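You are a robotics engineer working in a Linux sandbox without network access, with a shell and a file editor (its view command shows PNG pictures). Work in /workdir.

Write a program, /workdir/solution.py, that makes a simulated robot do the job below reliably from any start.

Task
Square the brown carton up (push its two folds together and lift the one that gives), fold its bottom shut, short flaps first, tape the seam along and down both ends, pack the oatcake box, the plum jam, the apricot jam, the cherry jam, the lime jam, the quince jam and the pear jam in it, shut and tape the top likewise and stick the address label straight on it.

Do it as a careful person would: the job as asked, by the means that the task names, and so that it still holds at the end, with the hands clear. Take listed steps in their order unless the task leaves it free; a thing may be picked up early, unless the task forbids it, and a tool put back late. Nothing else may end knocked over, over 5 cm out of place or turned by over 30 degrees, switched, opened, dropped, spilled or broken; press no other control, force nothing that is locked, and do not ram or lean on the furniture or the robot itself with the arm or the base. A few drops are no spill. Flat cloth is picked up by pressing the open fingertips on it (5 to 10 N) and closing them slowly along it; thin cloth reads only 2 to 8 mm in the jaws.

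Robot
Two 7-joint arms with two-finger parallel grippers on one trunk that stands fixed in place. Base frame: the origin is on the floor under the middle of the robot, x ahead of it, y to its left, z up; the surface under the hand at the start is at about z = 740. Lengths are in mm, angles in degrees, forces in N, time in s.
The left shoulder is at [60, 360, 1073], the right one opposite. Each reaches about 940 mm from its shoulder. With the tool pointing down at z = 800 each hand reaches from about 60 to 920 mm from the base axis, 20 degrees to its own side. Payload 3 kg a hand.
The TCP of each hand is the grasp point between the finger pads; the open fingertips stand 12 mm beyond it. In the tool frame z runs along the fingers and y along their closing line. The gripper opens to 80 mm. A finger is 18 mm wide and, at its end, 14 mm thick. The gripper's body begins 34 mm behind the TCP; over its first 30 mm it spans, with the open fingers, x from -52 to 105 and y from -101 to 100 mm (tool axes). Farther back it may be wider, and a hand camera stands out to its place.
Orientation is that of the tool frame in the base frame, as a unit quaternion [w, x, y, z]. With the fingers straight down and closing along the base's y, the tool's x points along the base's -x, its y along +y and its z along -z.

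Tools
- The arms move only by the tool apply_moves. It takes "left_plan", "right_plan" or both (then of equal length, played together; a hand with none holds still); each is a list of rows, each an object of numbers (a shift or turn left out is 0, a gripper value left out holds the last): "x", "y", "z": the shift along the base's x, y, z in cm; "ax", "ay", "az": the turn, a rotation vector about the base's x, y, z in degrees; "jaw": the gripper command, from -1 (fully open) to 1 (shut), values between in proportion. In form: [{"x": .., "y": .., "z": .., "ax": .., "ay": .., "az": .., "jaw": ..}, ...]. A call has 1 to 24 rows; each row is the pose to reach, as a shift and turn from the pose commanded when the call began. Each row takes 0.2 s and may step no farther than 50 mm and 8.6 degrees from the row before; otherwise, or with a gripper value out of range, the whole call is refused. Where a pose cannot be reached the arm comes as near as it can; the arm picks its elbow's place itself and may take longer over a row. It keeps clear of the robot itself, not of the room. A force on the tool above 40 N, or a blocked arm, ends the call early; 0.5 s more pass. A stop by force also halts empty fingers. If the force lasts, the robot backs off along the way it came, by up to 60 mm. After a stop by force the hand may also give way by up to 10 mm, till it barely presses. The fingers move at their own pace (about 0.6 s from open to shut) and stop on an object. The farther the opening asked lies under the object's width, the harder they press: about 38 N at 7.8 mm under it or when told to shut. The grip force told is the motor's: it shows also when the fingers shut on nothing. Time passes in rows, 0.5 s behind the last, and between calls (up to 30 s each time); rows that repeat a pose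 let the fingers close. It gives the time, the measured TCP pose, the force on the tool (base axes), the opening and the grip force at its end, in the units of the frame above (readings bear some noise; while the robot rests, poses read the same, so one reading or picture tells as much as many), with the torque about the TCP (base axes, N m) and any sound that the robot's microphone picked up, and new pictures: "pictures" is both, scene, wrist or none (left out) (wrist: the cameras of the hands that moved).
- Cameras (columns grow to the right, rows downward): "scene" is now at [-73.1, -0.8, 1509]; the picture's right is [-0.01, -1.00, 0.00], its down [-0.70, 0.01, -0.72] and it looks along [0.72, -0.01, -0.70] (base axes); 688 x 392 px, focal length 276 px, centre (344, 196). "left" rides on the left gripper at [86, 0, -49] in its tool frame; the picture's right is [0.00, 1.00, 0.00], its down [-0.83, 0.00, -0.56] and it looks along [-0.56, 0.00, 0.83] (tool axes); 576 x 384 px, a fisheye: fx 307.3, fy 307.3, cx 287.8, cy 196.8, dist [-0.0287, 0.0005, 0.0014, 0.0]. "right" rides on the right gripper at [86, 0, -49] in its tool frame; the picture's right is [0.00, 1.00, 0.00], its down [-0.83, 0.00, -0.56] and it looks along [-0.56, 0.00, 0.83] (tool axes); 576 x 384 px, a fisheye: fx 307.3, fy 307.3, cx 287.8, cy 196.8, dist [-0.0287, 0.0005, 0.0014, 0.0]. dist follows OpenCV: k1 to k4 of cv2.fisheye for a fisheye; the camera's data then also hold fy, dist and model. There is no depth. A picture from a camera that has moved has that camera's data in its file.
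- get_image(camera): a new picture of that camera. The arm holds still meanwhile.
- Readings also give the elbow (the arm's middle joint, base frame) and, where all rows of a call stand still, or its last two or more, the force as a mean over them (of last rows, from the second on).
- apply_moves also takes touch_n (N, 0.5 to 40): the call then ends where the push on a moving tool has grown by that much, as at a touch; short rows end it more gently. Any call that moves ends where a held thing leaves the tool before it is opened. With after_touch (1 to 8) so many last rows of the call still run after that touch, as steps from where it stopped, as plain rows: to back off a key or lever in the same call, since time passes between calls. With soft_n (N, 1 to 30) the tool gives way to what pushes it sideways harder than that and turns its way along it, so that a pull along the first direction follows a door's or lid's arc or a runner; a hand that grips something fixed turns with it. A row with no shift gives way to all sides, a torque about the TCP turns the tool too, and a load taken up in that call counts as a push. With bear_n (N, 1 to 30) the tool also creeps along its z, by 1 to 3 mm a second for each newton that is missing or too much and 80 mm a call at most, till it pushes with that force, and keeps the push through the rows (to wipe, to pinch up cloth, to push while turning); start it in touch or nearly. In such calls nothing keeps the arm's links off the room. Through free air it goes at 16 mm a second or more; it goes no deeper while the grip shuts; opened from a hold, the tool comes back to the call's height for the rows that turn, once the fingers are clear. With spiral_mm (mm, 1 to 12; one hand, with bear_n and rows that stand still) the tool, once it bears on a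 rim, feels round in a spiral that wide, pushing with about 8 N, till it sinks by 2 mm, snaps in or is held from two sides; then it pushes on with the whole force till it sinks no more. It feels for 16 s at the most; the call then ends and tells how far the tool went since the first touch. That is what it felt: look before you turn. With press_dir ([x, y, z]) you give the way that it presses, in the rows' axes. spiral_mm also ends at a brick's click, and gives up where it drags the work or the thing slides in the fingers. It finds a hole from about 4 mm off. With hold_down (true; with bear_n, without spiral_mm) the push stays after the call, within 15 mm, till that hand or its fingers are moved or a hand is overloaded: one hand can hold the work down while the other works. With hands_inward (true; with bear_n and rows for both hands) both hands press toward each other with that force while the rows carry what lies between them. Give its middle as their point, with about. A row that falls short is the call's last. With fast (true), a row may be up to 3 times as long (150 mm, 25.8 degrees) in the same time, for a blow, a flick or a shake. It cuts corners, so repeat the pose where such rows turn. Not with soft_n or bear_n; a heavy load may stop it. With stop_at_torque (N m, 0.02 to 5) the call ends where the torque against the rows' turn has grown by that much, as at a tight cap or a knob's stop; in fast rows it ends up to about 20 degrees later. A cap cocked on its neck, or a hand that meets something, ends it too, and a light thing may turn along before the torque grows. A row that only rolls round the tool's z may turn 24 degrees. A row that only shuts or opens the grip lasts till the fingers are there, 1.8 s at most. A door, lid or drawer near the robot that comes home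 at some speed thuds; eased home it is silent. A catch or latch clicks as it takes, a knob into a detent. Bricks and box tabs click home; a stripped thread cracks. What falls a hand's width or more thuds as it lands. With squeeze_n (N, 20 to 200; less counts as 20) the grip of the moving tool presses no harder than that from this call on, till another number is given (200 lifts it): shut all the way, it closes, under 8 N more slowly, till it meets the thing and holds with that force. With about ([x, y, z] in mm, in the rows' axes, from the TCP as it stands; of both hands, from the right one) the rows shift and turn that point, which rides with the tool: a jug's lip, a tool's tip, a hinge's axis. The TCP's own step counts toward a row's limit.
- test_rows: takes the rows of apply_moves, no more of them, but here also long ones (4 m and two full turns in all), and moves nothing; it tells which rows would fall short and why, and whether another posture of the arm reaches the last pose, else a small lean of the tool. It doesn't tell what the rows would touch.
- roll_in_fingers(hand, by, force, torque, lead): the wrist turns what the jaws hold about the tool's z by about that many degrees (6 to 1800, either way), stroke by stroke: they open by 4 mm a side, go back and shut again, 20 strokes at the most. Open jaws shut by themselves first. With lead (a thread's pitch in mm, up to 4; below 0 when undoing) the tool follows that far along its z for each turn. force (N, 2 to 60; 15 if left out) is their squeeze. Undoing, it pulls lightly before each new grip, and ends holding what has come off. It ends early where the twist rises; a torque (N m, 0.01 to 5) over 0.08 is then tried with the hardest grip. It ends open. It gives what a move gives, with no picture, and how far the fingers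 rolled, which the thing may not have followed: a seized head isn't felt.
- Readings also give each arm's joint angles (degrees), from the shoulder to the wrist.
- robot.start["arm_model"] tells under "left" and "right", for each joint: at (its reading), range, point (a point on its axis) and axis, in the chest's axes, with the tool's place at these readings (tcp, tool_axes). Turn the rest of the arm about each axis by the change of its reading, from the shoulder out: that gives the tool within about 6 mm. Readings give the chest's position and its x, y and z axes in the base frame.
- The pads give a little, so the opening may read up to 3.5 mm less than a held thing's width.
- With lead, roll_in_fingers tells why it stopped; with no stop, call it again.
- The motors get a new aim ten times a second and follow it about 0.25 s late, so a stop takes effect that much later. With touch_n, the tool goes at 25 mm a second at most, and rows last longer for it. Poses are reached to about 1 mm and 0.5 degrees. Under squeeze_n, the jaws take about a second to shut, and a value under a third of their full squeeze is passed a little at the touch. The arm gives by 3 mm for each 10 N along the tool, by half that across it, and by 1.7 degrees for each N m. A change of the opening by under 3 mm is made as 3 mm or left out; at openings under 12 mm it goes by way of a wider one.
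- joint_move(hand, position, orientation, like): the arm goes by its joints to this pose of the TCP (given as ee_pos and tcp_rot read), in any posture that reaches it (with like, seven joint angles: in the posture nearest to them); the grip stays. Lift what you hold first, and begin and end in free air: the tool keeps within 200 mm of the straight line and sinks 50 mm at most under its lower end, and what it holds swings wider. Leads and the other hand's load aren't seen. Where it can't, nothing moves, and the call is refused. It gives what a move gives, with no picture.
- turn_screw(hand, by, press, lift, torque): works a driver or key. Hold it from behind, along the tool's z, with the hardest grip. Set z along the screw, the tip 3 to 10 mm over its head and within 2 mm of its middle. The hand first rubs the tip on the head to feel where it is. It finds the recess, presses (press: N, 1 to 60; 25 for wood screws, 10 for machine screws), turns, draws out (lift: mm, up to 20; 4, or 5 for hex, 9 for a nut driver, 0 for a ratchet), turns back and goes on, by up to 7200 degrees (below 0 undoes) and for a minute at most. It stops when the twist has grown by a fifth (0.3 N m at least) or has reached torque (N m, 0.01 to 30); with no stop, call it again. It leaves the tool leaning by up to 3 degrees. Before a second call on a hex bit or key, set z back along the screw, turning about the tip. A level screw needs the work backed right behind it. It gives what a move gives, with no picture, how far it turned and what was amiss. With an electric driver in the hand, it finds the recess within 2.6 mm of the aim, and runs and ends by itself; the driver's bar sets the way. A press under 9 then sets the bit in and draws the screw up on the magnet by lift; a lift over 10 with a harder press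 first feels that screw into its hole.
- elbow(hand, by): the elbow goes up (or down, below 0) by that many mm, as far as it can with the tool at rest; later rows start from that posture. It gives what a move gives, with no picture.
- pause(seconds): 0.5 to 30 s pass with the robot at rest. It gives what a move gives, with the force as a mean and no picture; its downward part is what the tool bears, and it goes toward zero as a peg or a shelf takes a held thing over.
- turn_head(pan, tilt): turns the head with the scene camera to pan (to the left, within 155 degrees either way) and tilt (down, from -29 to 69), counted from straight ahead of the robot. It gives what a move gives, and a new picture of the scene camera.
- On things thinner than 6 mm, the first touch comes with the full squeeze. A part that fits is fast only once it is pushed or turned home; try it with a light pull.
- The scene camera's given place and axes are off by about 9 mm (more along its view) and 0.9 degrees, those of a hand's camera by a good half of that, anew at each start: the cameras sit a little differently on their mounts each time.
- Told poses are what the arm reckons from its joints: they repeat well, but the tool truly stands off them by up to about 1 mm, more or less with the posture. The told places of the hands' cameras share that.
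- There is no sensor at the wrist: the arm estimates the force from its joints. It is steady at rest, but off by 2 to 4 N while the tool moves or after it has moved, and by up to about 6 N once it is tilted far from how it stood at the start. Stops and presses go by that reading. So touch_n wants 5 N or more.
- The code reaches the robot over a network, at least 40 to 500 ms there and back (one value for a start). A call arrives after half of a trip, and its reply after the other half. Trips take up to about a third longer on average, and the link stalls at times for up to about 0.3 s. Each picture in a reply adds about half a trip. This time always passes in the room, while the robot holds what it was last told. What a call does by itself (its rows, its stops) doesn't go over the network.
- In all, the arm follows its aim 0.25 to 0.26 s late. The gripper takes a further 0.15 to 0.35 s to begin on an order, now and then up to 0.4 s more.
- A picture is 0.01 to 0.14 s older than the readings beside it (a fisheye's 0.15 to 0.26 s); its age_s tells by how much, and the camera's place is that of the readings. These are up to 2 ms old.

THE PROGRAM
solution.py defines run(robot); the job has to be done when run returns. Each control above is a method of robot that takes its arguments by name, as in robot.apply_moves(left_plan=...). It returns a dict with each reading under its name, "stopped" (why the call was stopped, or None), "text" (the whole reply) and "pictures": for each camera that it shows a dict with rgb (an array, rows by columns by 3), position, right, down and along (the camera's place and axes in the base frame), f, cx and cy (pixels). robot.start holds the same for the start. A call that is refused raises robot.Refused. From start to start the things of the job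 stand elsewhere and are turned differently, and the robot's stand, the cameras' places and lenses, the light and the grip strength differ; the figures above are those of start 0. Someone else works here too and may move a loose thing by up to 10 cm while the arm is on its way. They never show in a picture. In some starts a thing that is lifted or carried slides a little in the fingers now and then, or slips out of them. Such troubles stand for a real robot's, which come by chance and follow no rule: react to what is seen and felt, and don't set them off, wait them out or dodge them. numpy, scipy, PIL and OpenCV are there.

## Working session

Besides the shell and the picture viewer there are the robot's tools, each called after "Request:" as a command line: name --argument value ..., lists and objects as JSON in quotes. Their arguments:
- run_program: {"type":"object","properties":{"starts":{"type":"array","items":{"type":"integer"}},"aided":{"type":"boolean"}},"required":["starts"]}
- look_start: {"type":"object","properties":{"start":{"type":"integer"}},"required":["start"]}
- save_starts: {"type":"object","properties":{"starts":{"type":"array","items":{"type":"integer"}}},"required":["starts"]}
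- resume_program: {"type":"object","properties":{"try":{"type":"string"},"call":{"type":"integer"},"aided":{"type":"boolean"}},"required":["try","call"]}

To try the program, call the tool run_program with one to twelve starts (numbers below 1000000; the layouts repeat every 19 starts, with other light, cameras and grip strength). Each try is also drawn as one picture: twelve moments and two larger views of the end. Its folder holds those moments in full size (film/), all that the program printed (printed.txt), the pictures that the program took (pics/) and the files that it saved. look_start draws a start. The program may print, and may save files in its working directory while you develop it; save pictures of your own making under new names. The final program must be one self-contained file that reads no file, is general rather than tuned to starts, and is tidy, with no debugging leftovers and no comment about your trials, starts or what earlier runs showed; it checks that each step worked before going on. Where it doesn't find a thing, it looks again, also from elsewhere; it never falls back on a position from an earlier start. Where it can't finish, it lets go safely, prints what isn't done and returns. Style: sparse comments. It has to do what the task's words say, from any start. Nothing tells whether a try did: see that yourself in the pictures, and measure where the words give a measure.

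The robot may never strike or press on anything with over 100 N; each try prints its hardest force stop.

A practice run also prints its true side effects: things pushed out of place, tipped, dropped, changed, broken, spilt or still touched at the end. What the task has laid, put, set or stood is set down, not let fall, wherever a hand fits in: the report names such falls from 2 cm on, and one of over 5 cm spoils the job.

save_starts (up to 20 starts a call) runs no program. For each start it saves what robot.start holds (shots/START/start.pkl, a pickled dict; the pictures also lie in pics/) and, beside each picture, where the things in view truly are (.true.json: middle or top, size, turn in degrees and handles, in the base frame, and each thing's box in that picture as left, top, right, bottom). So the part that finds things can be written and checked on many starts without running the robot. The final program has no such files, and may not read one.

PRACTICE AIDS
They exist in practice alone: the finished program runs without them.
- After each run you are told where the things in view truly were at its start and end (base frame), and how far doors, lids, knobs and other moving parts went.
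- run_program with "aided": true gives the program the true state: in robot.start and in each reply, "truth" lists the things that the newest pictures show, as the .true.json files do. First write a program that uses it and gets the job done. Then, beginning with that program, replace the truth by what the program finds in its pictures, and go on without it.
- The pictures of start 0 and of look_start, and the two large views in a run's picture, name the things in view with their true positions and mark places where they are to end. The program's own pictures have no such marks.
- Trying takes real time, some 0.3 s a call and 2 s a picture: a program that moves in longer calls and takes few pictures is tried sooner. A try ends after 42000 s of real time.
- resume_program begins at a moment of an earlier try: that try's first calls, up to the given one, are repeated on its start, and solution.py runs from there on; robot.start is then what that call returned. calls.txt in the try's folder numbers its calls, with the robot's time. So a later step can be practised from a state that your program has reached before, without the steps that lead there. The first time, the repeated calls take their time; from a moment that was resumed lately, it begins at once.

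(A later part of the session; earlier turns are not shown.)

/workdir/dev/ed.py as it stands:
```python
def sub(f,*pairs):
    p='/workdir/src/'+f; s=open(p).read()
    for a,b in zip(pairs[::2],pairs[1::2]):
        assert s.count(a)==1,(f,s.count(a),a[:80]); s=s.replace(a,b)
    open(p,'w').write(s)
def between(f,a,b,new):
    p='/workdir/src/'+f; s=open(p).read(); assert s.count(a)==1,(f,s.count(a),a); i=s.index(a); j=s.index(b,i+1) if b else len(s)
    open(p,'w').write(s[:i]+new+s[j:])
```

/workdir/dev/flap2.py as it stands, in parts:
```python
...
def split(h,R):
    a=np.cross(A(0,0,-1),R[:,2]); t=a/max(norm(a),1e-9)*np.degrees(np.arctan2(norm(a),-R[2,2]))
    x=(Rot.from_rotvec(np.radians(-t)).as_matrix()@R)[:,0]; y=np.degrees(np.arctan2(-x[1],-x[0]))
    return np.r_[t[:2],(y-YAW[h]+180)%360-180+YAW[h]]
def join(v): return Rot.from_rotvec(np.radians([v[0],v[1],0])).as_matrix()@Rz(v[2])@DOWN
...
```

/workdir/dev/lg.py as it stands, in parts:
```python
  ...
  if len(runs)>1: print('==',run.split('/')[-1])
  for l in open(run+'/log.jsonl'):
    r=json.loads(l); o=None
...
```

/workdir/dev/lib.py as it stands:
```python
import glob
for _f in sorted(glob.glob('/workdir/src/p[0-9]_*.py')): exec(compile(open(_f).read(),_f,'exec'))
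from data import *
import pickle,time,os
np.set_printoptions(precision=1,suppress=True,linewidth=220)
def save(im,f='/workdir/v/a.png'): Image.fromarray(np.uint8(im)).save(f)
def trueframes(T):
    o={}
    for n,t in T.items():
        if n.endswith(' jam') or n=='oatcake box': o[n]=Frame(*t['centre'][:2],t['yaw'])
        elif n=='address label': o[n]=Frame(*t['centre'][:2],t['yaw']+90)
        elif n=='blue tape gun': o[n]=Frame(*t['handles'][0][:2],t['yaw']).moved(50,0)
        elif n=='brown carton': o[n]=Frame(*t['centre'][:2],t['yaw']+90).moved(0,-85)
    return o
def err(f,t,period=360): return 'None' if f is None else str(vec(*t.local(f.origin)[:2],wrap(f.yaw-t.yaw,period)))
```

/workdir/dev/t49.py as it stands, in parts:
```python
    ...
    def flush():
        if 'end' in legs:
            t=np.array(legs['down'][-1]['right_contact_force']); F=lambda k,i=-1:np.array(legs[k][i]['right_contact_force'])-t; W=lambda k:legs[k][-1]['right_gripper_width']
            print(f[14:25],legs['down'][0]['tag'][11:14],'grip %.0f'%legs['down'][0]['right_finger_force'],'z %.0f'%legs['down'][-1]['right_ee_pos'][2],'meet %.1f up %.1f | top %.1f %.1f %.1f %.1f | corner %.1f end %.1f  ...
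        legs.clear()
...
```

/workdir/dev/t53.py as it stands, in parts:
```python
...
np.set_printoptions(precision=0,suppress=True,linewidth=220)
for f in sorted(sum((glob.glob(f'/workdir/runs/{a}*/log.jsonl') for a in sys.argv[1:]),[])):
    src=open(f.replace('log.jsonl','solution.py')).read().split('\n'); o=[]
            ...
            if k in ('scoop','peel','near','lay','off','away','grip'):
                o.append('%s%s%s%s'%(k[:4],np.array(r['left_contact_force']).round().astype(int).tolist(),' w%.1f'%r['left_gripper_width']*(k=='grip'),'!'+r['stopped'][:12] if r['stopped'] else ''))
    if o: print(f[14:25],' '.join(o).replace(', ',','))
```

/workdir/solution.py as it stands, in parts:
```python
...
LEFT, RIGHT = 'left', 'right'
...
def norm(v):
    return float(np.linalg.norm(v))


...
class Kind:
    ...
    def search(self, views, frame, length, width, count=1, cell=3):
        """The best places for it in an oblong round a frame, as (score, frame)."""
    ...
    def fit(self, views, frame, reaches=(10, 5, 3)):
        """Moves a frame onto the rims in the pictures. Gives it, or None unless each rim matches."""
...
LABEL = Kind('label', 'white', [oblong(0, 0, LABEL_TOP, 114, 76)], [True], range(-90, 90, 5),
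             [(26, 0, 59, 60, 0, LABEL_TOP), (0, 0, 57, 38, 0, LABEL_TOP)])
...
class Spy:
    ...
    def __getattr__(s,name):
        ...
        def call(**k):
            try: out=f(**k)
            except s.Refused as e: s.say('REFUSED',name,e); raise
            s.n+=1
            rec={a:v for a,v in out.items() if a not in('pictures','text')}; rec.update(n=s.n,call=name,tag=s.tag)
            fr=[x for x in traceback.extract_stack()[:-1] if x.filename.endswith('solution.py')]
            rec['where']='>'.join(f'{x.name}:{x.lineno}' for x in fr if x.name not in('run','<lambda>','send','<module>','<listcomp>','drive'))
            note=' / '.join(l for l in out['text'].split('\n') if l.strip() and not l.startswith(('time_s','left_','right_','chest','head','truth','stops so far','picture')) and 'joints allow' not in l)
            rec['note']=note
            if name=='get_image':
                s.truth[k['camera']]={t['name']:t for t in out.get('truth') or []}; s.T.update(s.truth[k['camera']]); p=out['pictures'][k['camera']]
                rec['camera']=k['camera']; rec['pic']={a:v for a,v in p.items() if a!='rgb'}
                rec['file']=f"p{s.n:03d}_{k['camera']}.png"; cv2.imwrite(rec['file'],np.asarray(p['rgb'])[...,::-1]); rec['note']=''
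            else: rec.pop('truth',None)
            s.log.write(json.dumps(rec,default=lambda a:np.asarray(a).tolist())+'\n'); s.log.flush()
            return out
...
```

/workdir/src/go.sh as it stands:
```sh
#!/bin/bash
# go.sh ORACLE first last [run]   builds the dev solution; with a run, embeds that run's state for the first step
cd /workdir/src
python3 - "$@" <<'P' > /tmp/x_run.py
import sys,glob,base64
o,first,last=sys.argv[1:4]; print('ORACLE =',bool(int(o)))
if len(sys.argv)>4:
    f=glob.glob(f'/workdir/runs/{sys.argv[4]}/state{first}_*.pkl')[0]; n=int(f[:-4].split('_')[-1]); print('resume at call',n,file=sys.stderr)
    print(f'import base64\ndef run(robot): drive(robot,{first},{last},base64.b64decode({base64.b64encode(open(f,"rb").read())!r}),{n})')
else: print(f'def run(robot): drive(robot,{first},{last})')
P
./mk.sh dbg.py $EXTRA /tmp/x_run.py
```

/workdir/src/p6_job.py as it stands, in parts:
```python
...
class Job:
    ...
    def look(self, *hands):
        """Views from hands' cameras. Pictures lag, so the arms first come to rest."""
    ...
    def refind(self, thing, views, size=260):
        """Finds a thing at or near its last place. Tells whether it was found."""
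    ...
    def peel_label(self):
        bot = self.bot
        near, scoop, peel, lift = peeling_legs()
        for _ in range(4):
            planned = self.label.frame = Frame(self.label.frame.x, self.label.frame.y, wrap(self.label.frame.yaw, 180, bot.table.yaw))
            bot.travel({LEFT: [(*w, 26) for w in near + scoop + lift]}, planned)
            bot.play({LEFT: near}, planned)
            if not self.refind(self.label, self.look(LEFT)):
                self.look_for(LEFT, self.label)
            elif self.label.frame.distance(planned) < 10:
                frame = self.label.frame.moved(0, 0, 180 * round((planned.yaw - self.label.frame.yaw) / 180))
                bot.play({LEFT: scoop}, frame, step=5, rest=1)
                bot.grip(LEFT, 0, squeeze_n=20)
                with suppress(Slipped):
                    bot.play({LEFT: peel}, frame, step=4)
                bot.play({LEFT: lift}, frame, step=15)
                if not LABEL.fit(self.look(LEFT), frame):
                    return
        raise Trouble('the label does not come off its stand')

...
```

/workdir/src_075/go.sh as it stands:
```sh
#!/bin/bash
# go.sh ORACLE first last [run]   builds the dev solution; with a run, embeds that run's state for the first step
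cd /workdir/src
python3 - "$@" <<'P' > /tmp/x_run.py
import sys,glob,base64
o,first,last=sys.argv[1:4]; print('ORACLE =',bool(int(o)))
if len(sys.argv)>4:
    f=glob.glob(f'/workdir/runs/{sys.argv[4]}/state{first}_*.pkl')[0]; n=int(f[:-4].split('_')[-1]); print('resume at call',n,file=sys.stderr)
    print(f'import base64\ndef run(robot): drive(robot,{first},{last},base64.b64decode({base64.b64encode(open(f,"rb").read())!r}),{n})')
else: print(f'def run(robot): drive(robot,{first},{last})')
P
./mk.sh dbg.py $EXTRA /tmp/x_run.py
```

```bash
cd /workdir/dev; cat > e.py <<'E'
from ed import *
sub('p6_job.py','if not LABEL.fit(self.look(LEFT), frame):','if not self.refind(self.label, self.look(LEFT)):')
E
python3 e.py; python3 lg.py 090_start63 386 410 | cut -c1-190; cat > t57.py <<'E'
import json,glob,sys,re,numpy as np
for f in sorted(sum((glob.glob(f'/workdir/runs/{a}*/log.jsonl') for a in sys.argv[1:]),[])):
    src=open(f.replace('log.jsonl','solution.py')).read().split('\n'); o={}
    for r in map(json.loads,open(f)):
        m=re.search(r'shut:(\d+)>perform:\d+>play',r.get('where',''))
        if m and 'tuck' in src[int(m[1])-1]:
            o.setdefault(r['tag'][13:16],[]).append('%d/%d%s'%(np.linalg.norm(r['left_contact_force']),np.linalg.norm(r['right_contact_force']),'!' if r['stopped'] else ''))
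    if o: print(f[14:25],*(k+' '+' '.join(v) for k,v in o.items()))
E
python3 t57.py 082 084 089 09
```

```text
386 get_i shut:1655>inspect:1276>look:1184  
386 CARTON top 2 guess (616.8, -27.4, -15.0) [50, 50, -18, -18] got (616.4, -27.3, -15.4) [44, 44, -18, -18] 0.68 true (617.0, -26.0, -14.7) [46, 46, -19, -17] [89.9]
387 apply begin:1568>travel:764>play:236 l[633 186 1035]F[1 -2 0]w80 r[606 -238 1034]F[-1 -1 2]w80 
388 apply begin:1568>travel:764>play:236 l[588 160 1036]F[2 -3 1]w80 r[646 -215 1035]F[0 0 2]w80 
389 apply shut:1664>perform:1581>play:236 l[586 156 898]F[1 -3 1]w80 r[646 -211 897]F[-1 -1 2]w80 
390 apply shut:1664>perform:1581>play:236 l[568 91 859]F[-2 -4 12]w79 r[665 -146 860]F[2 0 16]w79 
391 apply shut:1664>perform:1581>play:236 l[596 84 876]F[-14 2 30]w48 r[638 -139 876]F[8 -1 26]w50 
392 apply shut:1664>perform:1581>play:236 l[601 83 873]F[-3 0 5]w30 r[635 -139 872]F[3 0 7]w30 row 7 (left hand): passed its limit at 54 N 
393 apply back_out:1574>shift:266>play:236 l[605 92 897]F[0 -2 1]w18 r[631 -148 894]F[0 1 2]w19 
394 apply back_out:1574>shift:266>play:236 l[611 112 912]F[2 -3 1]w18 r[626 -167 909]F[0 0 1]w19 
395 apply back_out:1574>shift:266>play:236 l[610 112 1011]F[1 -4 1]w18 r[625 -167 1010]F[0 0 1]w19 
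396 apply inspect:1275>travel:764>play:236 l[650 166 1021]F[1 -2 -1]w80 r[569 -241 1022]F[0 -1 0]w80 
397 apply inspect:1275>travel:764>play:236 l[684 214 1029]F[1 1 -1]w80 r[549 -268 1027]F[1 -3 -1]w80 
398 pause inspect:1276>look:1183>rest:256 l[684 214 1029]F[1 0 -1]w80 r[549 -268 1027]F[1 -3 -1]w80 
399 get_i shut:1655>inspect:1276>look:1184  
400 get_i shut:1655>inspect:1276>look:1184  
400 CARTON top 2 guess (616.4, -27.3, -15.4) [85, 85, 33, 33] got (616.8, -25.8, -24.0) [80, 80, 16, 16] 0.74 true (617.0, -25.5, -23.7) [81, 81, 16, 15] [89.9]
401 apply begin:1568>travel:764>play:236 l[648 187 1032]F[0 -3 0]w80 r[587 -238 1031]F[0 -2 1]w80 
402 apply begin:1568>travel:764>play:236 l[616 164 1035]F[1 -2 0]w80 r[618 -216 1035]F[0 0 2]w80 
403 apply shut:1664>perform:1581>play:236 l[614 159 897]F[1 -2 0]w80 r[619 -211 897]F[-1 -1 1]w80 
404 apply shut:1664>perform:1581>play:236 l[588 101 859]F[-2 1 15]w78 r[646 -153 860]F[-2 -4 16]w80 
405 apply shut:1664>perform:1581>play:236 l[615 89 876]F[-8 5 27]w48 r[621 -141 876]F[4 -8 23]w49 
406 apply shut:1664>perform:1581>play:236 l[623 86 862]F[-2 2 27]w18 r[615 -139 861]F[2 -6 24]w18 
407 apply shut:1664>perform:1581>play:236 l[615 88 879]F[5 -3 4]w51 r[620 -141 879]F[-1 -3 6]w51 
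408 apply shut:1664>perform:1581>play:236 l[632 130 899]F[1 -3 1]w52 r[601 -181 899]F[0 -1 2]w51 
409 apply shut:1664>perform:1581>play:236 l[642 152 998]F[0 -4 1]w52 r[592 -204 997]F[-1 0 1]w51 
410 apply inspect:1275>travel:764>play:236 l[682 179 1014]F[1 -1 1]w80 r[535 -240 1021]F[1 1 -1]w80 
082_start16 bot 2/2 16/16 27/22 5/5 2/1 3/2 top 3/1 14/14 27/23 7/4 3/1 3/1
082_start20 bot 3/0 10/14 21/23 4/4 4/2 4/2 top 3/0 11/13 26/22 5/4 3/1 4/1
082_start22 bot 3/1 13/15 26/23 5/4 4/2 4/1 top 3/2 13/14 27/22 6/4 3/0 3/1
082_start26 bot 4/2 12/12 22/20 4/2 4/3 4/4 top 4/2 12/14 24/23 4/3 4/1 3/3
082_start27 bot 3/4 9/9 21/17 3/1 2/5 3/4 top 2/4 10/9 22/16 3/1 3/3 2/4
082_start32 bot 1/2 14/17 25/30 4/6 1/5 1/6 top 1/5 12/18 24/27 5/9 1/5 2/4
082_start34 bot 1/3 12/15 19/20 6/3 1/1 2/1
082_start9/ bot 2/3 16/13 23/23 5/5 3/4 3/2 top 2/4 12/14 26/22 5/4 1/3 2/3
084_start19 bot 3/3 14/19 28/31 26/27 6/5 3/3 4/3
084_start21 bot 3/3 17/16 32/28 31/26 5/6 4/3 3/3 top 5/3 13/15 32/27 28/24 6/7 2/3 2/3
084_start23 bot 3/3 14/14 27/25 26/23 5/4 3/4 2/3 top 3/2 13/11 32/20 23/20 5/3 2/4 3/4
084_start29 bot 1/4 15/18 29/29 28/27 5/10 2/5 2/4 top 2/4 15/17 32/26 27/24 4/8 3/3 2/3
084_start30 bot 4/2 11/13 23/24 21/20 5/5 5/3 5/3
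084_start33 bot 5/4 18/14 36/26 32/20 7/6 5/4 4/4 top 4/4 15/12 33/24 26/23 8/7 4/4 7/5
084_start34 bot 1/1 12/13 28/25 13/8!
084_start36 bot 7/1 15/13 33/25 29/20 5/3 8/2 8/1 top 7/1 15/12 12/4! 6/2 15/18 34/26 32/23 5/1 6/2 6/1
089_start39 bot 7/2 15/10 19/19 11/7! 9/4 8/3 8/3
089_start40 bot 3/2 13/10 24/18 10/7! 3/3 3/2 1/2
089_start41 bot 2/2 14/13 24/20 12/7! 5/3 2/1 2/2
089_start44 bot 3/2 17/13 26/20 10/7! 5/0 1/2 3/2
089_start45 bot 4/1 9/14 17/19 10/8! 3/4 5/1 2/2
089_start46 bot 2/2 9/12 19/19 8/7! 2/6 2/2 3/2 1/1 15/20 21/26 24/26 1/7 2/3 2/3 top 3/3 10/11 25/19 8/9! 4/5 2/2 2/1
089_start47 bot 1/2 14/14 21/16 9/7! 2/4 0/3 1/2
089_start49 bot 4/0 9/11 15/17 6/7! 2/4 6/1 5/1 5/2 10/16 17/19 8/7! 2/2 6/0 5/1 top 5/1 9/10 21/16 17/16 5/2 6/0 6/2
090_start48 bot 1/4 14/7 27/21 24/17 4/3 4/6 3/6 top 1/5 16/8 33/17 23/17 4/2 1/4 2/5
090_start50 bot 1/1 11/9 23/23 8/8! 4/6 2/1 2/1
090_start58 bot 1/1 11/10 30/21 26/17 4/3 0/1 1/1 top 1/1 13/11 34/21 25/19 4/4 2/1 1/1
090_start59 bot 5/2 12/14 29/28 25/25 5/4 3/3 3/1 top 5/1 13/15 32/27 14/10! 8/9 2/3 5/2
090_start60 bot 1/4 12/14 26/23 25/26 6/6 2/4 3/4 top 2/4 11/15 31/23 23/24 6/6 2/4 3/4
090_start63 bot 2/4 16/13 31/26 30/23 4/5 2/2 3/0 top 3/2 13/15 32/27 5/7! 2/1 14/16 28/25 27/24 7/6 3/2 3/1
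090_start64 bot 2/1 12/10 26/25 22/21 6/3 1/3 2/2 top 2/3 12/8 30/20 26/18 6/2 2/2 3/2
090_start66 bot 4/2 14/15 28/29 25/25 6/4 3/1 2/1 top 5/2 15/16 30/28 32/25 8/5 3/3 3/2
091_start50 top 1/0 11/11 25/23 25/22 5/3 1/1 2/1
093_start50 top 1/1 10/10 28/20 26/19 2/3 2/1 1/1
```

```bash
cd /workdir/src; ./go.sh 0 0 99; cd ../dev; OMP_NUM_THREADS=1 timeout 500 python3 fake.py 0 11 15 2>&1 | tail -8
```

```text
0: t=1060 calls=383 jm=7 moved=6 FAIL sticking the label on stick_label:690>peel_label:670 the label does not come off its stand
11: t=1153 calls=427 jm=7 moved=9 FAIL sticking the label on stick_label:690>peel_label:670 the label does not come off its stand
15: t=1118 calls=404 jm=11 moved=7 FAIL sticking the label on stick_label:690>peel_label:670 the label does not come off its stand
```

Request:
run_program --starts '[51,52,53,54,55,56,57,61]' --aided true

```text
start 51: the program ran to its end; ended at 861 s after 393 calls; force stops 0; side effects: parcel jar was dropped, not set down; pear jam was let fall 17 cm into its place; picture: runs/095_start51/film.png
truly, at the start (base frame, mm): oatcake box middle [619.0, 498.0, 770.0], turned 0.0 degrees; brown carton inside top [624.0, 156.0, 828.0], turned -67.0 degrees; plum jam middle [716.0, 402.0, 772.0], turned -44.0 degrees; apricot jam middle [744.0, 553.0, 772.0], turned -98.0 degrees; cherry jam middle [951.0, 234.0, 772.0], turned -174.0 degrees; lime jam middle [592.0, -159.0, 772.0], turned 46.0 degrees; quince jam middle [584.0, -283.0, 772.0], turned 22.0 degrees; pear jam middle [756.0, -166.0, 772.0], turned -54.0 degrees; address label middle [877.0, 376.0, 815.0], turned -98.0 degrees; brown carton back bottom flap middle [644.0, -20.0, 752.0], turned to 0.0 degrees (shut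 90.0, open 0.0); brown carton front bottom flap middle [578.0, 137.0, 742.0], turned to 0.0 degrees (shut 90.0, open 0.0); brown carton left bottom flap middle [568.0, 171.0, 749.0], turned to 0.0 degrees (shut 90.0, open 0.0); brown carton back wall middle [730.0, 17.0, 752.0], turned to 178.0 degrees (shut 90.0, open 0.0); brown carton left wall middle [651.0, 206.0, 749.0], turned to 2.0 degrees (shut 90.0, open 0.0); brown carton back top flap middle [817.0, 53.0, 752.0], turned to 0.0 degrees (shut 90.0, open 0.0)
truly, at the end (base frame, mm): brown carton middle [699.0, -48.0, 792.0], turned -105.0 degrees; oatcake box middle [639.0, -34.0, 774.0], turned 166.0 degrees; brown carton inside top [615.0, -26.0, 748.0], turned -105.0 degrees; plum jam middle [687.0, 31.0, 779.0], turned -37.0 degrees; apricot jam middle [577.0, 60.0, 779.0], turned 66.0 degrees; cherry jam middle [631.0, 40.0, 779.0], turned 164.0 degrees; lime jam middle [647.0, -111.0, 779.0], turned -60.0 degrees; quince jam middle [544.0, -83.0, 779.0], turned 162.0 degrees; pear jam middle [564.0, -466.0, 765.0], turned 170.0 degrees; address label middle [877.0, 376.0, 815.0], turned -98.0 degrees; brown carton left top flap middle [655.0, 127.0, 862.0], turned to -58.3 degrees (shut 90.0, open 0.0); brown carton right top flap middle [574.0, -179.0, 862.0], turned to -57.8 degrees (shut 90.0, open 0.0); brown carton left wall middle [646.0, 92.0, 792.0], turned to 89.9 degrees (shut 90.0, open 0.0); brown carton right wall middle [584.0, -144.0, 792.0], turned to 89.9 degrees (shut 90.0, open 0.0); brown carton back top flap middle [518.0, -1.0, 884.0], turned to -17.3 degrees (shut 90.0, open 0.0); brown carton front top flap middle [712.0, -52.0, 884.0], turned to -18.4 degrees (shut 90.0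, open 0.0)
truly, parts that move: brown carton back bottom flap turns from 90 (shut) to 0 (open) degrees: 0 at the start, 0 to 90.3 on the way, 90.1 at the end; brown carton front bottom flap turns from 90 (shut) to 0 (open) degrees: 0 at the start, 0 to 90.3 on the way, 90.1 at the end; brown carton left bottom flap turns from 90 (shut) to 0 (open) degrees: 0 at the start, 0 to 101.7 on the way, 89.8 at the end; brown carton back wall turns from 90 (shut) to 0 (open) degrees: 178 at the start, 45.3 to 178 on the way, 90.1 at the end; brown carton left wall turns from 90 (shut) to 0 (open) degrees: 2 at the start, 2 to 134.7 on the way, 89.9 at the end; brown carton back top flap turns from 90 (shut) to 0 (open) degrees: 0 at the start, -40 to 0.9 on the way, -17.3 at the end; brown carton left top flap turns from 90 (shut) to 0 (open) degrees: 0 at the start, -112.7 to 0 on the way, -58.3 at the end; brown carton front top flap turns from 90 (shut) to 0 (open) degrees: 0 at the start, -41.9 to 0 on the way, -18.4 at the end
FAIL 8 packing 391 pack:1775><genexpr>:1775>handle:1424>look_for:1283>stand_up:1408>require:30 Trouble('the pear jam has fallen out of reach')

start 52: the program ran to its end; ended at 1196 s after 496 calls; force stops 0; side effects: none; picture: runs/095_start52/film.png
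truly, at the start (base frame, mm): brown carton middle [688.0, 121.0, 742.0], turned -92.0 degrees; oatcake box middle [723.0, 429.0, 770.0], turned -12.0 degrees; brown carton inside top [643.0, 123.0, 828.0], turned -92.0 degrees; plum jam middle [598.0, 420.0, 772.0], turned 108.0 degrees; apricot jam middle [601.0, 527.0, 772.0], turned -135.0 degrees; cherry jam middle [663.0, 308.0, 772.0], turned -134.0 degrees; lime jam middle [613.0, -224.0, 772.0], turned 7.0 degrees; quince jam middle [582.0, -361.0, 772.0], turned -105.0 degrees; pear jam middle [702.0, -201.0, 772.0], turned -88.0 degrees; address label middle [865.0, 325.0, 815.0], turned -95.0 degrees; brown carton back bottom flap middle [587.0, -44.0, 752.0], turned to 0.0 degrees (shut 90.0, open 0.0); brown carton back wall middle [680.0, -48.0, 752.0], turned to 178.0 degrees (shut 90.0, open 0.0); brown carton left bottom flap middle [599.0, 160.0, 749.0], turned to 0.0 degrees (shut 90.0, open 0.0); brown carton front bottom flap middle [594.0, 125.0, 742.0], turned to 0.0 degrees (shut 90.0, open 0.0); brown carton left wall middle [689.0, 156.0, 749.0], turned to 2.0 degrees (shut 90.0, open 0.0); brown carton back top flap middle [774.0, -52.0, 752.0], turned to 0.0 degrees (shut 90.0, open 0.0)
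truly, at the end (base frame, mm): brown carton middle [709.0, -45.0, 792.0], turned -100.0 degrees; address label middle [665.0, -40.0, 845.0], turned 170.0 degrees; brown carton right top flap middle [610.0, -107.0, 839.0], turned to 89.9 degrees (shut 90.0, open 0.0); brown carton right wall middle [602.0, -149.0, 792.0], turned to 89.9 degrees (shut 90.0, open 0.0); brown carton back top flap middle [580.0, -22.0, 843.0], turned to 90.2 degrees (shut 90.0, open 0.0); brown carton front top flap middle [666.0, -37.0, 843.0], turned to 90.2 degrees (shut 90.0, open 0.0); brown carton back wall middle [538.0, -14.0, 792.0], turned to 90.1 degrees (shut 90.0, open 0.0); brown carton left wall middle [645.0, 91.0, 792.0], turned to 89.9 degrees (shut 90.0, open 0.0); brown carton left top flap middle [637.0, 48.0, 839.0], turned to 89.9 degrees (shut 90.0, open 0.0); blue tape gun middle [859.0, -295.0, 769.0], turned 4.0 degrees; label feeder middle [891.0, 322.0, 777.0], turned -95.0 degrees
truly, parts that move: brown carton back bottom flap turns from 90 (shut) to 0 (open) degrees: 0 at the start, 0 to 90.1 on the way, 90 at the end; brown carton back wall turns from 90 (shut) to 0 (open) degrees: 178 at the start, 45 to 178 on the way, 90.1 at the end; brown carton left bottom flap turns from 90 (shut) to 0 (open) degrees: 0 at the start, 0 to 102.1 on the way, 89.7 at the end; brown carton front bottom flap turns from 90 (shut) to 0 (open) degrees: 0 at the start, 0 to 90.1 on the way, 90 at the end; brown carton left wall turns from 90 (shut) to 0 (open) degrees: 2 at the start, 2 to 135 on the way, 89.9 at the end; brown carton back top flap turns from 90 (shut) to 0 (open) degrees: 0 at the start, -40.3 to 90.3 on the way, 90.2 at the end; brown carton left top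 flap turns from 90 (shut) to 0 (open) degrees: 0 at the start, -111.8 to 101.8 on the way, 89.9 at the end; brown carton right bottom flap turns from 90 (shut) to 0 (open) degrees: -0 at the start, -0 to 100.5 on the way, 89.7 at the end
done 496 1272

start 53: the program ran to its end; ended at 480 s after 216 calls; force stops 1, the hardest at 40 N; side effects: parcel gun is still touched; picture: runs/095_start53/film.png
truly, at the start (base frame, mm): oatcake box middle [783.0, 423.0, 770.0], turned 158.0 degrees; brown carton inside top [652.0, 97.0, 828.0], turned -78.0 degrees; plum jam middle [661.0, 293.0, 772.0], turned 42.0 degrees; apricot jam middle [663.0, 401.0, 772.0], turned 167.0 degrees; cherry jam middle [781.0, 303.0, 772.0], turned -119.0 degrees; lime jam middle [650.0, -226.0, 772.0], turned 106.0 degrees; quince jam middle [674.0, -336.0, 772.0], turned 67.0 degrees; pear jam middle [736.0, -227.0, 772.0], turned -77.0 degrees; address label middle [941.0, 284.0, 815.0], turned -77.0 degrees; brown carton back bottom flap middle [638.0, -79.0, 752.0], turned to 0.0 degrees (shut 90.0, open 0.0); brown carton back wall middle [730.0, -60.0, 752.0], turned to 178.0 degrees (shut 90.0, open 0.0); brown carton left bottom flap middle [600.0, 122.0, 749.0], turned to 0.0 degrees (shut 90.0, open 0.0); brown carton back top flap middle [822.0, -41.0, 752.0], turned to 0.0 degrees (shut 90.0, open 0.0); brown carton front bottom flap middle [603.0, 87.0, 742.0], turned to 0.0 degrees (shut 90.0, open 0.0); brown carton left wall middle [688.0, 140.0, 749.0], turned to 2.0 degrees (shut 90.0, open 0.0); blue tape gun middle [906.0, -331.0, 769.0], turned 9.0 degrees
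truly, at the end (base frame, mm): brown carton middle [587.0, -44.0, 876.0], turned -100.0 degrees; oatcake box middle [783.0, 423.0, 770.0], turned 158.0 degrees; plum jam middle [686.0, 514.0, 772.0], turned 42.0 degrees; apricot jam middle [663.0, 401.0, 772.0], turned 167.0 degrees; cherry jam middle [733.0, 322.0, 772.0], turned -119.0 degrees; lime jam middle [638.0, -445.0, 772.0], turned 106.0 degrees; quince jam middle [782.0, -456.0, 772.0], turned 37.0 degrees; pear jam middle [711.0, -480.0, 772.0], turned -77.0 degrees; address label middle [941.0, 284.0, 815.0], turned -77.0 degrees; blue tape gun middle [626.0, -308.0, 1115.0], turned 82.0 degrees; brown carton right bottom flap middle [659.0, -137.0, 926.0], turned to 86.6 degrees (shut 90.0, open 0.0); brown carton front bottom flap middle [616.0, -50.0, 959.0], turned to 42.7 degrees (shut 90.0, open 0.0); brown carton back bottom flap middle [730.0, -69.0, 959.0], turned to 41.8 degrees (shut 90.0, open 0.0); brown carton left wall middle [693.0, 61.0, 876.0], turned to 89.9 degrees (shut 90.0, open 0.0); brown carton left bottom flap middle [686.0, 18.0, 926.0], turned to 86.7 degrees (shut 90.0, open 0.0); brown carton back wall middle [758.0, -74.0, 876.0], turned to 90.1 degrees (shut 90.0, open 0.0)
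truly, parts that move: brown carton back bottom flap turns from 90 (shut) to 0 (open) degrees: 0 at the start, 0 to 86.9 on the way, 41.8 at the end; brown carton back wall turns from 90 (shut) to 0 (open) degrees: 178 at the start, 45 to 178 on the way, 90.1 at the end; brown carton left bottom flap turns from 90 (shut) to 0 (open) degrees: 0 at the start, 0 to 101.9 on the way, 86.7 at the end; brown carton back top flap turns from 90 (shut) to 0 (open) degrees: 0 at the start, 0 to 0.1 on the way, 0.1 at the end; brown carton front bottom flap turns from 90 (shut) to 0 (open) degrees: 0 at the start, 0 to 89.2 on the way, 42.7 at the end; brown carton left wall turns from 90 (shut) to 0 (open) degrees: 2 at the start, 2 to 135 on the way, 89.9 at the end; brown carton left top flap turns from 90 (shut) to 0 (open) degrees: 0 at the start, 0 to 0 on the way, -0 at the end; brown carton front top flap turns from 90 (shut) to 0 (open) degrees: 0 at the start, 0 to 0.5 on the way, 0.5 at the end
FAIL 5 taping the bottom 214 <lambda>:1860>tape:1696>run_tape:1726>begin:1587>travel:767>require:30 Trouble('no safe way for the arm')

start 54: the program ran to its end; ended at 1098 s after 497 calls; force stops 0; side effects: none; picture: runs/095_start54/film.png
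truly, at the start (base frame, mm): brown carton middle [720.0, 70.0, 742.0], turned -90.0 degrees; oatcake box middle [676.0, 333.0, 770.0], turned -53.0 degrees; brown carton inside top [675.0, 70.0, 828.0], turned -90.0 degrees; plum jam middle [680.0, 443.0, 772.0], turned 55.0 degrees; apricot jam middle [567.0, 257.0, 772.0], turned 54.0 degrees; cherry jam middle [910.0, 162.0, 772.0], turned 176.0 degrees; lime jam middle [558.0, -276.0, 772.0], turned -160.0 degrees; quince jam middle [556.0, -380.0, 772.0], turned -180.0 degrees; pear jam middle [618.0, -466.0, 772.0], turned 157.0 degrees; address label middle [845.0, 295.0, 815.0], turned -90.0 degrees; brown carton back bottom flap middle [626.0, -100.0, 752.0], turned to 0.0 degrees (shut 90.0, open 0.0); brown carton left bottom flap middle [630.0, 105.0, 749.0], turned to 0.0 degrees (shut 90.0, open 0.0); brown carton back wall middle [720.0, -100.0, 752.0], turned to 178.0 degrees (shut 90.0, open 0.0); brown carton front bottom flap middle [626.0, 70.0, 742.0], turned to 0.0 degrees (shut 90.0, open 0.0); brown carton left wall middle [720.0, 105.0, 749.0], turned to 2.0 degrees (shut 90.0, open 0.0); brown carton back top flap middle [814.0, -100.0, 752.0], turned to 0.0 degrees (shut 90.0, open 0.0)
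truly, at the end (base frame, mm): brown carton middle [704.0, -41.0, 792.0], turned -100.0 degrees; address label middle [663.0, -38.0, 845.0], turned 171.0 degrees; brown carton right top flap middle [605.0, -103.0, 839.0], turned to 89.9 degrees (shut 90.0, open 0.0); brown carton right wall middle [597.0, -145.0, 792.0], turned to 89.9 degrees (shut 90.0, open 0.0); brown carton left top flap middle [633.0, 52.0, 839.0], turned to 89.9 degrees (shut 90.0, open 0.0); brown carton left wall middle [640.0, 95.0, 792.0], turned to 89.9 degrees (shut 90.0, open 0.0); brown carton back top flap middle [576.0, -18.0, 843.0], turned to 90.1 degrees (shut 90.0, open 0.0); brown carton front top flap middle [662.0, -33.0, 843.0], turned to 90.1 degrees (shut 90.0, open 0.0); brown carton back wall middle [533.0, -10.0, 792.0], turned to 90.1 degrees (shut 90.0, open 0.0); label feeder middle [871.0, 295.0, 777.0], turned -90.0 degrees; blue tape gun middle [839.0, -370.0, 769.0], turned 11.0 degrees
truly, parts that move: brown carton back bottom flap turns from 90 (shut) to 0 (open) degrees: 0 at the start, 0 to 90.2 on the way, 90 at the end; brown carton left bottom flap turns from 90 (shut) to 0 (open) degrees: 0 at the start, 0 to 101.8 on the way, 89.7 at the end; brown carton back wall turns from 90 (shut) to 0 (open) degrees: 178 at the start, 45 to 178 on the way, 90.1 at the end; brown carton front bottom flap turns from 90 (shut) to 0 (open) degrees: 0 at the start, 0 to 90.1 on the way, 90 at the end; brown carton left wall turns from 90 (shut) to 0 (open) degrees: 2 at the start, 2 to 135 on the way, 89.9 at the end; brown carton back top flap turns from 90 (shut) to 0 (open) degrees: 0 at the start, -38.9 to 90.2 on the way, 90.1 at the end; brown carton left top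 flap turns from 90 (shut) to 0 (open) degrees: 0 at the start, -111.4 to 101.8 on the way, 89.9 at the end; brown carton right bottom flap turns from 90 (shut) to 0 (open) degrees: -0 at the start, -0 to 100.6 on the way, 89.7 at the end
done 497 1218

start 55: the program ran to its end; ended at 602 s after 302 calls; force stops 0; side effects: parcel oatcakes was dropped, not set down; oatcake box was let fall 9 cm into its place; picture: runs/095_start55/film.png
truly, at the start (base frame, mm): brown carton middle [673.0, 122.0, 742.0], turned -85.0 degrees; oatcake box middle [714.0, 481.0, 770.0], turned 71.0 degrees; brown carton inside top [629.0, 118.0, 828.0], turned -85.0 degrees; plum jam middle [614.0, 305.0, 772.0], turned -117.0 degrees; apricot jam middle [632.0, 418.0, 772.0], turned -79.0 degrees; cherry jam middle [704.0, 311.0, 772.0], turned 168.0 degrees; lime jam middle [598.0, -223.0, 772.0], turned 133.0 degrees; quince jam middle [613.0, -436.0, 772.0], turned -84.0 degrees; pear jam middle [715.0, -196.0, 772.0], turned -102.0 degrees; address label middle [908.0, 235.0, 815.0], turned -86.0 degrees; brown carton left bottom flap middle [581.0, 149.0, 749.0], turned to 0.0 degrees (shut 90.0, open 0.0); brown carton left wall middle [670.0, 157.0, 749.0], turned to 2.0 degrees (shut 90.0, open 0.0); brown carton back bottom flap middle [595.0, -56.0, 752.0], turned to 0.0 degrees (shut 90.0, open 0.0); brown carton front bottom flap middle [580.0, 114.0, 742.0], turned to 0.0 degrees (shut 90.0, open 0.0); brown carton left top flap middle [760.0, 165.0, 749.0], turned to 0.0 degrees (shut 90.0, open 0.0); brown carton back wall middle [688.0, -47.0, 752.0], turned to 178.0 degrees (shut 90.0, open 0.0)
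truly, at the end (base frame, mm): brown carton middle [707.0, -51.0, 792.0], turned -104.0 degrees; oatcake box middle [766.0, 459.0, 760.0], turned 72.0 degrees; brown carton inside top [623.0, -30.0, 748.0], turned -104.0 degrees; plum jam middle [577.0, 323.0, 772.0], turned -118.0 degrees; apricot jam middle [632.0, 418.0, 772.0], turned -79.0 degrees; cherry jam middle [686.0, 334.0, 772.0], turned 173.0 degrees; lime jam middle [566.0, -384.0, 772.0], turned 103.0 degrees; quince jam middle [613.0, -436.0, 772.0], turned -84.0 degrees; pear jam middle [805.0, -251.0, 772.0], turned -102.0 degrees; address label middle [908.0, 235.0, 815.0], turned -86.0 degrees; brown carton right top flap middle [584.0, -183.0, 862.0], turned to -57.3 degrees (shut 90.0, open 0.0); brown carton right wall middle [593.0, -148.0, 792.0], turned to 89.9 degrees (shut 90.0, open 0.0); brown carton front top flap middle [720.0, -55.0, 884.0], turned to -18.0 degrees (shut 90.0, open 0.0); brown carton back top flap middle [527.0, -5.0, 884.0], turned to -16.9 degrees (shut 90.0, open 0.0); brown carton right bottom flap middle [603.0, -106.0, 745.0], turned to 89.7 degrees (shut 90.0, open 0.0); brown carton left top flap middle [662.0, 123.0, 862.0], turned to -57.3 degrees (shut 90.0, open 0.0)
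truly, parts that move: brown carton left bottom flap turns from 90 (shut) to 0 (open) degrees: 0 at the start, 0 to 102 on the way, 89.7 at the end; brown carton left wall turns from 90 (shut) to 0 (open) degrees: 2 at the start, 2 to 134.9 on the way, 89.9 at the end; brown carton back bottom flap turns from 90 (shut) to 0 (open) degrees: 0 at the start, 0 to 90.1 on the way, 90 at the end; brown carton front bottom flap turns from 90 (shut) to 0 (open) degrees: 0 at the start, 0 to 90.1 on the way, 90 at the end; brown carton left top flap turns from 90 (shut) to 0 (open) degrees: 0 at the start, -111.3 to 0 on the way, -57.3 at the end; brown carton back wall turns from 90 (shut) to 0 (open) degrees: 178 at the start, 45.1 to 178 on the way, 90.1 at the end; brown carton back top flap turns from 90 (shut) to 0 (open) degrees: 0 at the start, -39.2 to 1 on the way, -16.9 at the end; brown carton right bottom flap turns from 90 (shut) to 0 (open) degrees: -0 at the start, -0 to 101.1 on the way, 89.7 at the end
FAIL 8 packing 300 pack:1775><genexpr>:1775>handle:1425><lambda>:1775>stow:1780>fetch:1524>pick:1347 Trouble('the oatcake box cannot be picked up')

start 56: the program ran to its end; ended at 1126 s after 528 calls; force stops 0; side effects: none; picture: runs/095_start56/film.png
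truly, at the start (base frame, mm): brown carton middle [709.0, 76.0, 742.0], turned -82.0 degrees; oatcake box middle [593.0, 426.0, 770.0], turned 117.0 degrees; brown carton inside top [665.0, 70.0, 828.0], turned -82.0 degrees; plum jam middle [741.0, 314.0, 772.0], turned 152.0 degrees; apricot jam middle [816.0, 455.0, 772.0], turned 134.0 degrees; cherry jam middle [610.0, 269.0, 772.0], turned -159.0 degrees; lime jam middle [604.0, -282.0, 772.0], turned -90.0 degrees; quince jam middle [587.0, -358.0, 772.0], turned -133.0 degrees; pear jam middle [683.0, -286.0, 772.0], turned -107.0 degrees; address label middle [849.0, 312.0, 815.0], turned -93.0 degrees; brown carton back bottom flap middle [640.0, -105.0, 752.0], turned to 0.0 degrees (shut 90.0, open 0.0); brown carton back wall middle [733.0, -92.0, 752.0], turned to 178.0 degrees (shut 90.0, open 0.0); brown carton back top flap middle [826.0, -79.0, 752.0], turned to 0.0 degrees (shut 90.0, open 0.0); brown carton front bottom flap middle [617.0, 63.0, 742.0], turned to 0.0 degrees (shut 90.0, open 0.0); brown carton left bottom flap middle [616.0, 99.0, 749.0], turned to 0.0 degrees (shut 90.0, open 0.0); brown carton left wall middle [705.0, 111.0, 749.0], turned to 2.0 degrees (shut 90.0, open 0.0)
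truly, at the end (base frame, mm): brown carton middle [704.0, -42.0, 792.0], turned -100.0 degrees; address label middle [661.0, -33.0, 845.0], turned 169.0 degrees; brown carton right top flap middle [605.0, -105.0, 839.0], turned to 89.9 degrees (shut 90.0, open 0.0); brown carton right wall middle [597.0, -147.0, 792.0], turned to 89.8 degrees (shut 90.0, open 0.0); brown carton left top flap middle [633.0, 50.0, 839.0], turned to 89.9 degrees (shut 90.0, open 0.0); brown carton left wall middle [640.0, 93.0, 792.0], turned to 89.8 degrees (shut 90.0, open 0.0); brown carton back top flap middle [576.0, -20.0, 843.0], turned to 90.2 degrees (shut 90.0, open 0.0); brown carton front top flap middle [662.0, -35.0, 843.0], turned to 90.2 degrees (shut 90.0, open 0.0); blue tape gun middle [812.0, -423.0, 769.0], turned 9.0 degrees; brown carton back wall middle [533.0, -12.0, 792.0], turned to 90.2 degrees (shut 90.0, open 0.0); label feeder middle [875.0, 310.0, 777.0], turned -93.0 degrees
truly, parts that move: brown carton back bottom flap turns from 90 (shut) to 0 (open) degrees: 0 at the start, 0 to 90.2 on the way, 90 at the end; brown carton back wall turns from 90 (shut) to 0 (open) degrees: 178 at the start, 45.2 to 178 on the way, 90.2 at the end; brown carton back top flap turns from 90 (shut) to 0 (open) degrees: 0 at the start, -39.3 to 90.3 on the way, 90.2 at the end; brown carton front bottom flap turns from 90 (shut) to 0 (open) degrees: 0 at the start, 0 to 90.3 on the way, 90 at the end; brown carton left bottom flap turns from 90 (shut) to 0 (open) degrees: 0 at the start, 0 to 101.9 on the way, 89.7 at the end; brown carton left wall turns from 90 (shut) to 0 (open) degrees: 2 at the start, 2 to 134.8 on the way, 89.8 at the end; brown carton left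 top flap turns from 90 (shut) to 0 (open) degrees: 0 at the start, -111.6 to 101.5 on the way, 89.9 at the end; brown carton front top flap turns from 90 (shut) to 0 (open) degrees: 0 at the start, -42.4 to 90.3 on the way, 90.2 at the end
done 523 1243

start 57: the program ran to its end; ended at 1131 s after 508 calls; force stops 0; side effects: none; picture: runs/095_start57/film.png
truly, at the start (base frame, mm): oatcake box middle [719.0, 250.0, 770.0], turned 57.0 degrees; brown carton inside top [675.0, 70.0, 828.0], turned -90.0 degrees; plum jam middle [765.0, 368.0, 772.0], turned 77.0 degrees; apricot jam middle [563.0, 234.0, 772.0], turned 22.0 degrees; cherry jam middle [625.0, 432.0, 772.0], turned -41.0 degrees; lime jam middle [599.0, -341.0, 772.0], turned 100.0 degrees; quince jam middle [593.0, -466.0, 772.0], turned -20.0 degrees; pear jam middle [690.0, -287.0, 772.0], turned -75.0 degrees; address label middle [845.0, 295.0, 815.0], turned -90.0 degrees; brown carton back bottom flap middle [626.0, -100.0, 752.0], turned to 0.0 degrees (shut 90.0, open 0.0); brown carton back wall middle [720.0, -100.0, 752.0], turned to 178.0 degrees (shut 90.0, open 0.0); brown carton left bottom flap middle [630.0, 105.0, 749.0], turned to 0.0 degrees (shut 90.0, open 0.0); brown carton front bottom flap middle [626.0, 70.0, 742.0], turned to 0.0 degrees (shut 90.0, open 0.0); brown carton back top flap middle [814.0, -100.0, 752.0], turned to 0.0 degrees (shut 90.0, open 0.0); brown carton left wall middle [720.0, 105.0, 749.0], turned to 2.0 degrees (shut 90.0, open 0.0)
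truly, at the end (base frame, mm): brown carton middle [704.0, -41.0, 792.0], turned -100.0 degrees; address label middle [664.0, -36.0, 845.0], turned 170.0 degrees; brown carton right top flap middle [605.0, -104.0, 839.0], turned to 89.7 degrees (shut 90.0, open 0.0); brown carton right wall middle [598.0, -146.0, 792.0], turned to 89.8 degrees (shut 90.0, open 0.0); brown carton left top flap middle [632.0, 51.0, 839.0], turned to 89.7 degrees (shut 90.0, open 0.0); brown carton left wall middle [640.0, 94.0, 792.0], turned to 89.8 degrees (shut 90.0, open 0.0); brown carton back top flap middle [576.0, -19.0, 843.0], turned to 90.0 degrees (shut 90.0, open 0.0); brown carton front top flap middle [662.0, -34.0, 843.0], turned to 90.0 degrees (shut 90.0, open 0.0); brown carton back wall middle [533.0, -11.0, 792.0], turned to 90.2 degrees (shut 90.0, open 0.0); blue tape gun middle [832.0, -370.0, 769.0], turned 10.0 degrees; label feeder middle [871.0, 295.0, 777.0], turned -90.0 degrees
truly, parts that move: brown carton back bottom flap turns from 90 (shut) to 0 (open) degrees: 0 at the start, 0 to 90.1 on the way, 90 at the end; brown carton back wall turns from 90 (shut) to 0 (open) degrees: 178 at the start, 45 to 178 on the way, 90.2 at the end; brown carton left bottom flap turns from 90 (shut) to 0 (open) degrees: 0 at the start, 0 to 102.3 on the way, 89.7 at the end; brown carton front bottom flap turns from 90 (shut) to 0 (open) degrees: 0 at the start, 0 to 90.2 on the way, 90 at the end; brown carton back top flap turns from 90 (shut) to 0 (open) degrees: 0 at the start, -39.8 to 90.1 on the way, 90 at the end; brown carton left wall turns from 90 (shut) to 0 (open) degrees: 2 at the start, 2 to 135 on the way, 89.8 at the end; brown carton left top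 flap turns from 90 (shut) to 0 (open) degrees: 0 at the start, -111.7 to 102.2 on the way, 89.7 at the end; brown carton right bottom flap turns from 90 (shut) to 0 (open) degrees: -0 at the start, -0 to 101 on the way, 89.7 at the end
done 508 1251

start 61: the program ran to its end; ended at 1291 s after 543 calls; force stops 0; side effects: none; picture: runs/095_start61/film.png
truly, at the start (base frame, mm): oatcake box middle [758.0, 281.0, 770.0], turned -168.0 degrees; brown carton inside top [675.0, 120.0, 828.0], turned -90.0 degrees; plum jam middle [640.0, 406.0, 772.0], turned 178.0 degrees; apricot jam middle [551.0, 381.0, 772.0], turned 174.0 degrees; cherry jam middle [608.0, 544.0, 772.0], turned 68.0 degrees; lime jam middle [584.0, -194.0, 772.0], turned 36.0 degrees; quince jam middle [609.0, -327.0, 772.0], turned -90.0 degrees; pear jam middle [786.0, -193.0, 772.0], turned -55.0 degrees; address label middle [825.0, 399.0, 815.0], turned -84.0 degrees; brown carton right bottom flap middle [630.0, -85.0, 745.0], turned to -0.0 degrees (shut 90.0, open 0.0); brown carton back bottom flap middle [626.0, -50.0, 752.0], turned to 0.0 degrees (shut 90.0, open 0.0); brown carton left bottom flap middle [630.0, 155.0, 749.0], turned to 0.0 degrees (shut 90.0, open 0.0); brown carton back wall middle [720.0, -50.0, 752.0], turned to 178.0 degrees (shut 90.0, open 0.0); brown carton front bottom flap middle [626.0, 120.0, 742.0], turned to 0.0 degrees (shut 90.0, open 0.0); brown carton back top flap middle [814.0, -50.0, 752.0], turned to 0.0 degrees (shut 90.0, open 0.0); brown carton left wall middle [720.0, 155.0, 749.0], turned to 2.0 degrees (shut 90.0, open 0.0)
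truly, at the end (base frame, mm): brown carton middle [707.0, -45.0, 792.0], turned -101.0 degrees; address label middle [664.0, -44.0, 845.0], turned 170.0 degrees; brown carton right top flap middle [607.0, -107.0, 839.0], turned to 89.7 degrees (shut 90.0, open 0.0); brown carton right wall middle [599.0, -149.0, 792.0], turned to 89.8 degrees (shut 90.0, open 0.0); brown carton back top flap middle [578.0, -22.0, 843.0], turned to 90.0 degrees (shut 90.0, open 0.0); brown carton front top flap middle [664.0, -38.0, 843.0], turned to 90.0 degrees (shut 90.0, open 0.0); brown carton back wall middle [536.0, -14.0, 792.0], turned to 90.2 degrees (shut 90.0, open 0.0); brown carton left wall middle [644.0, 90.0, 792.0], turned to 89.8 degrees (shut 90.0, open 0.0); brown carton left top flap middle [636.0, 48.0, 839.0], turned to 89.7 degrees (shut 90.0, open 0.0); label feeder middle [851.0, 402.0, 777.0], turned -84.0 degrees; blue tape gun middle [842.0, -353.0, 769.0], turned 15.0 degrees
truly, parts that move: brown carton right bottom flap turns from 90 (shut) to 0 (open) degrees: -0 at the start, -0 to 100.7 on the way, 89.7 at the end; brown carton back bottom flap turns from 90 (shut) to 0 (open) degrees: 0 at the start, -0.7 to 90 on the way, 89.9 at the end; brown carton left bottom flap turns from 90 (shut) to 0 (open) degrees: 0 at the start, 0 to 100.8 on the way, 89.7 at the end; brown carton back wall turns from 90 (shut) to 0 (open) degrees: 178 at the start, 45.1 to 178 on the way, 90.2 at the end; brown carton front bottom flap turns from 90 (shut) to 0 (open) degrees: 0 at the start, -0.5 to 90.1 on the way, 90 at the end; brown carton back top flap turns from 90 (shut) to 0 (open) degrees: 0 at the start, -40.5 to 90.1 on the way, 90 at the end; brown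 carton left wall turns from 90 (shut) to 0 (open) degrees: 2 at the start, 2 to 134.9 on the way, 89.8 at the end; brown carton left top flap turns from 90 (shut) to 0 (open) degrees: 0 at the start, -110.7 to 101.3 on the way, 89.7 at the end
done 538 1347
```

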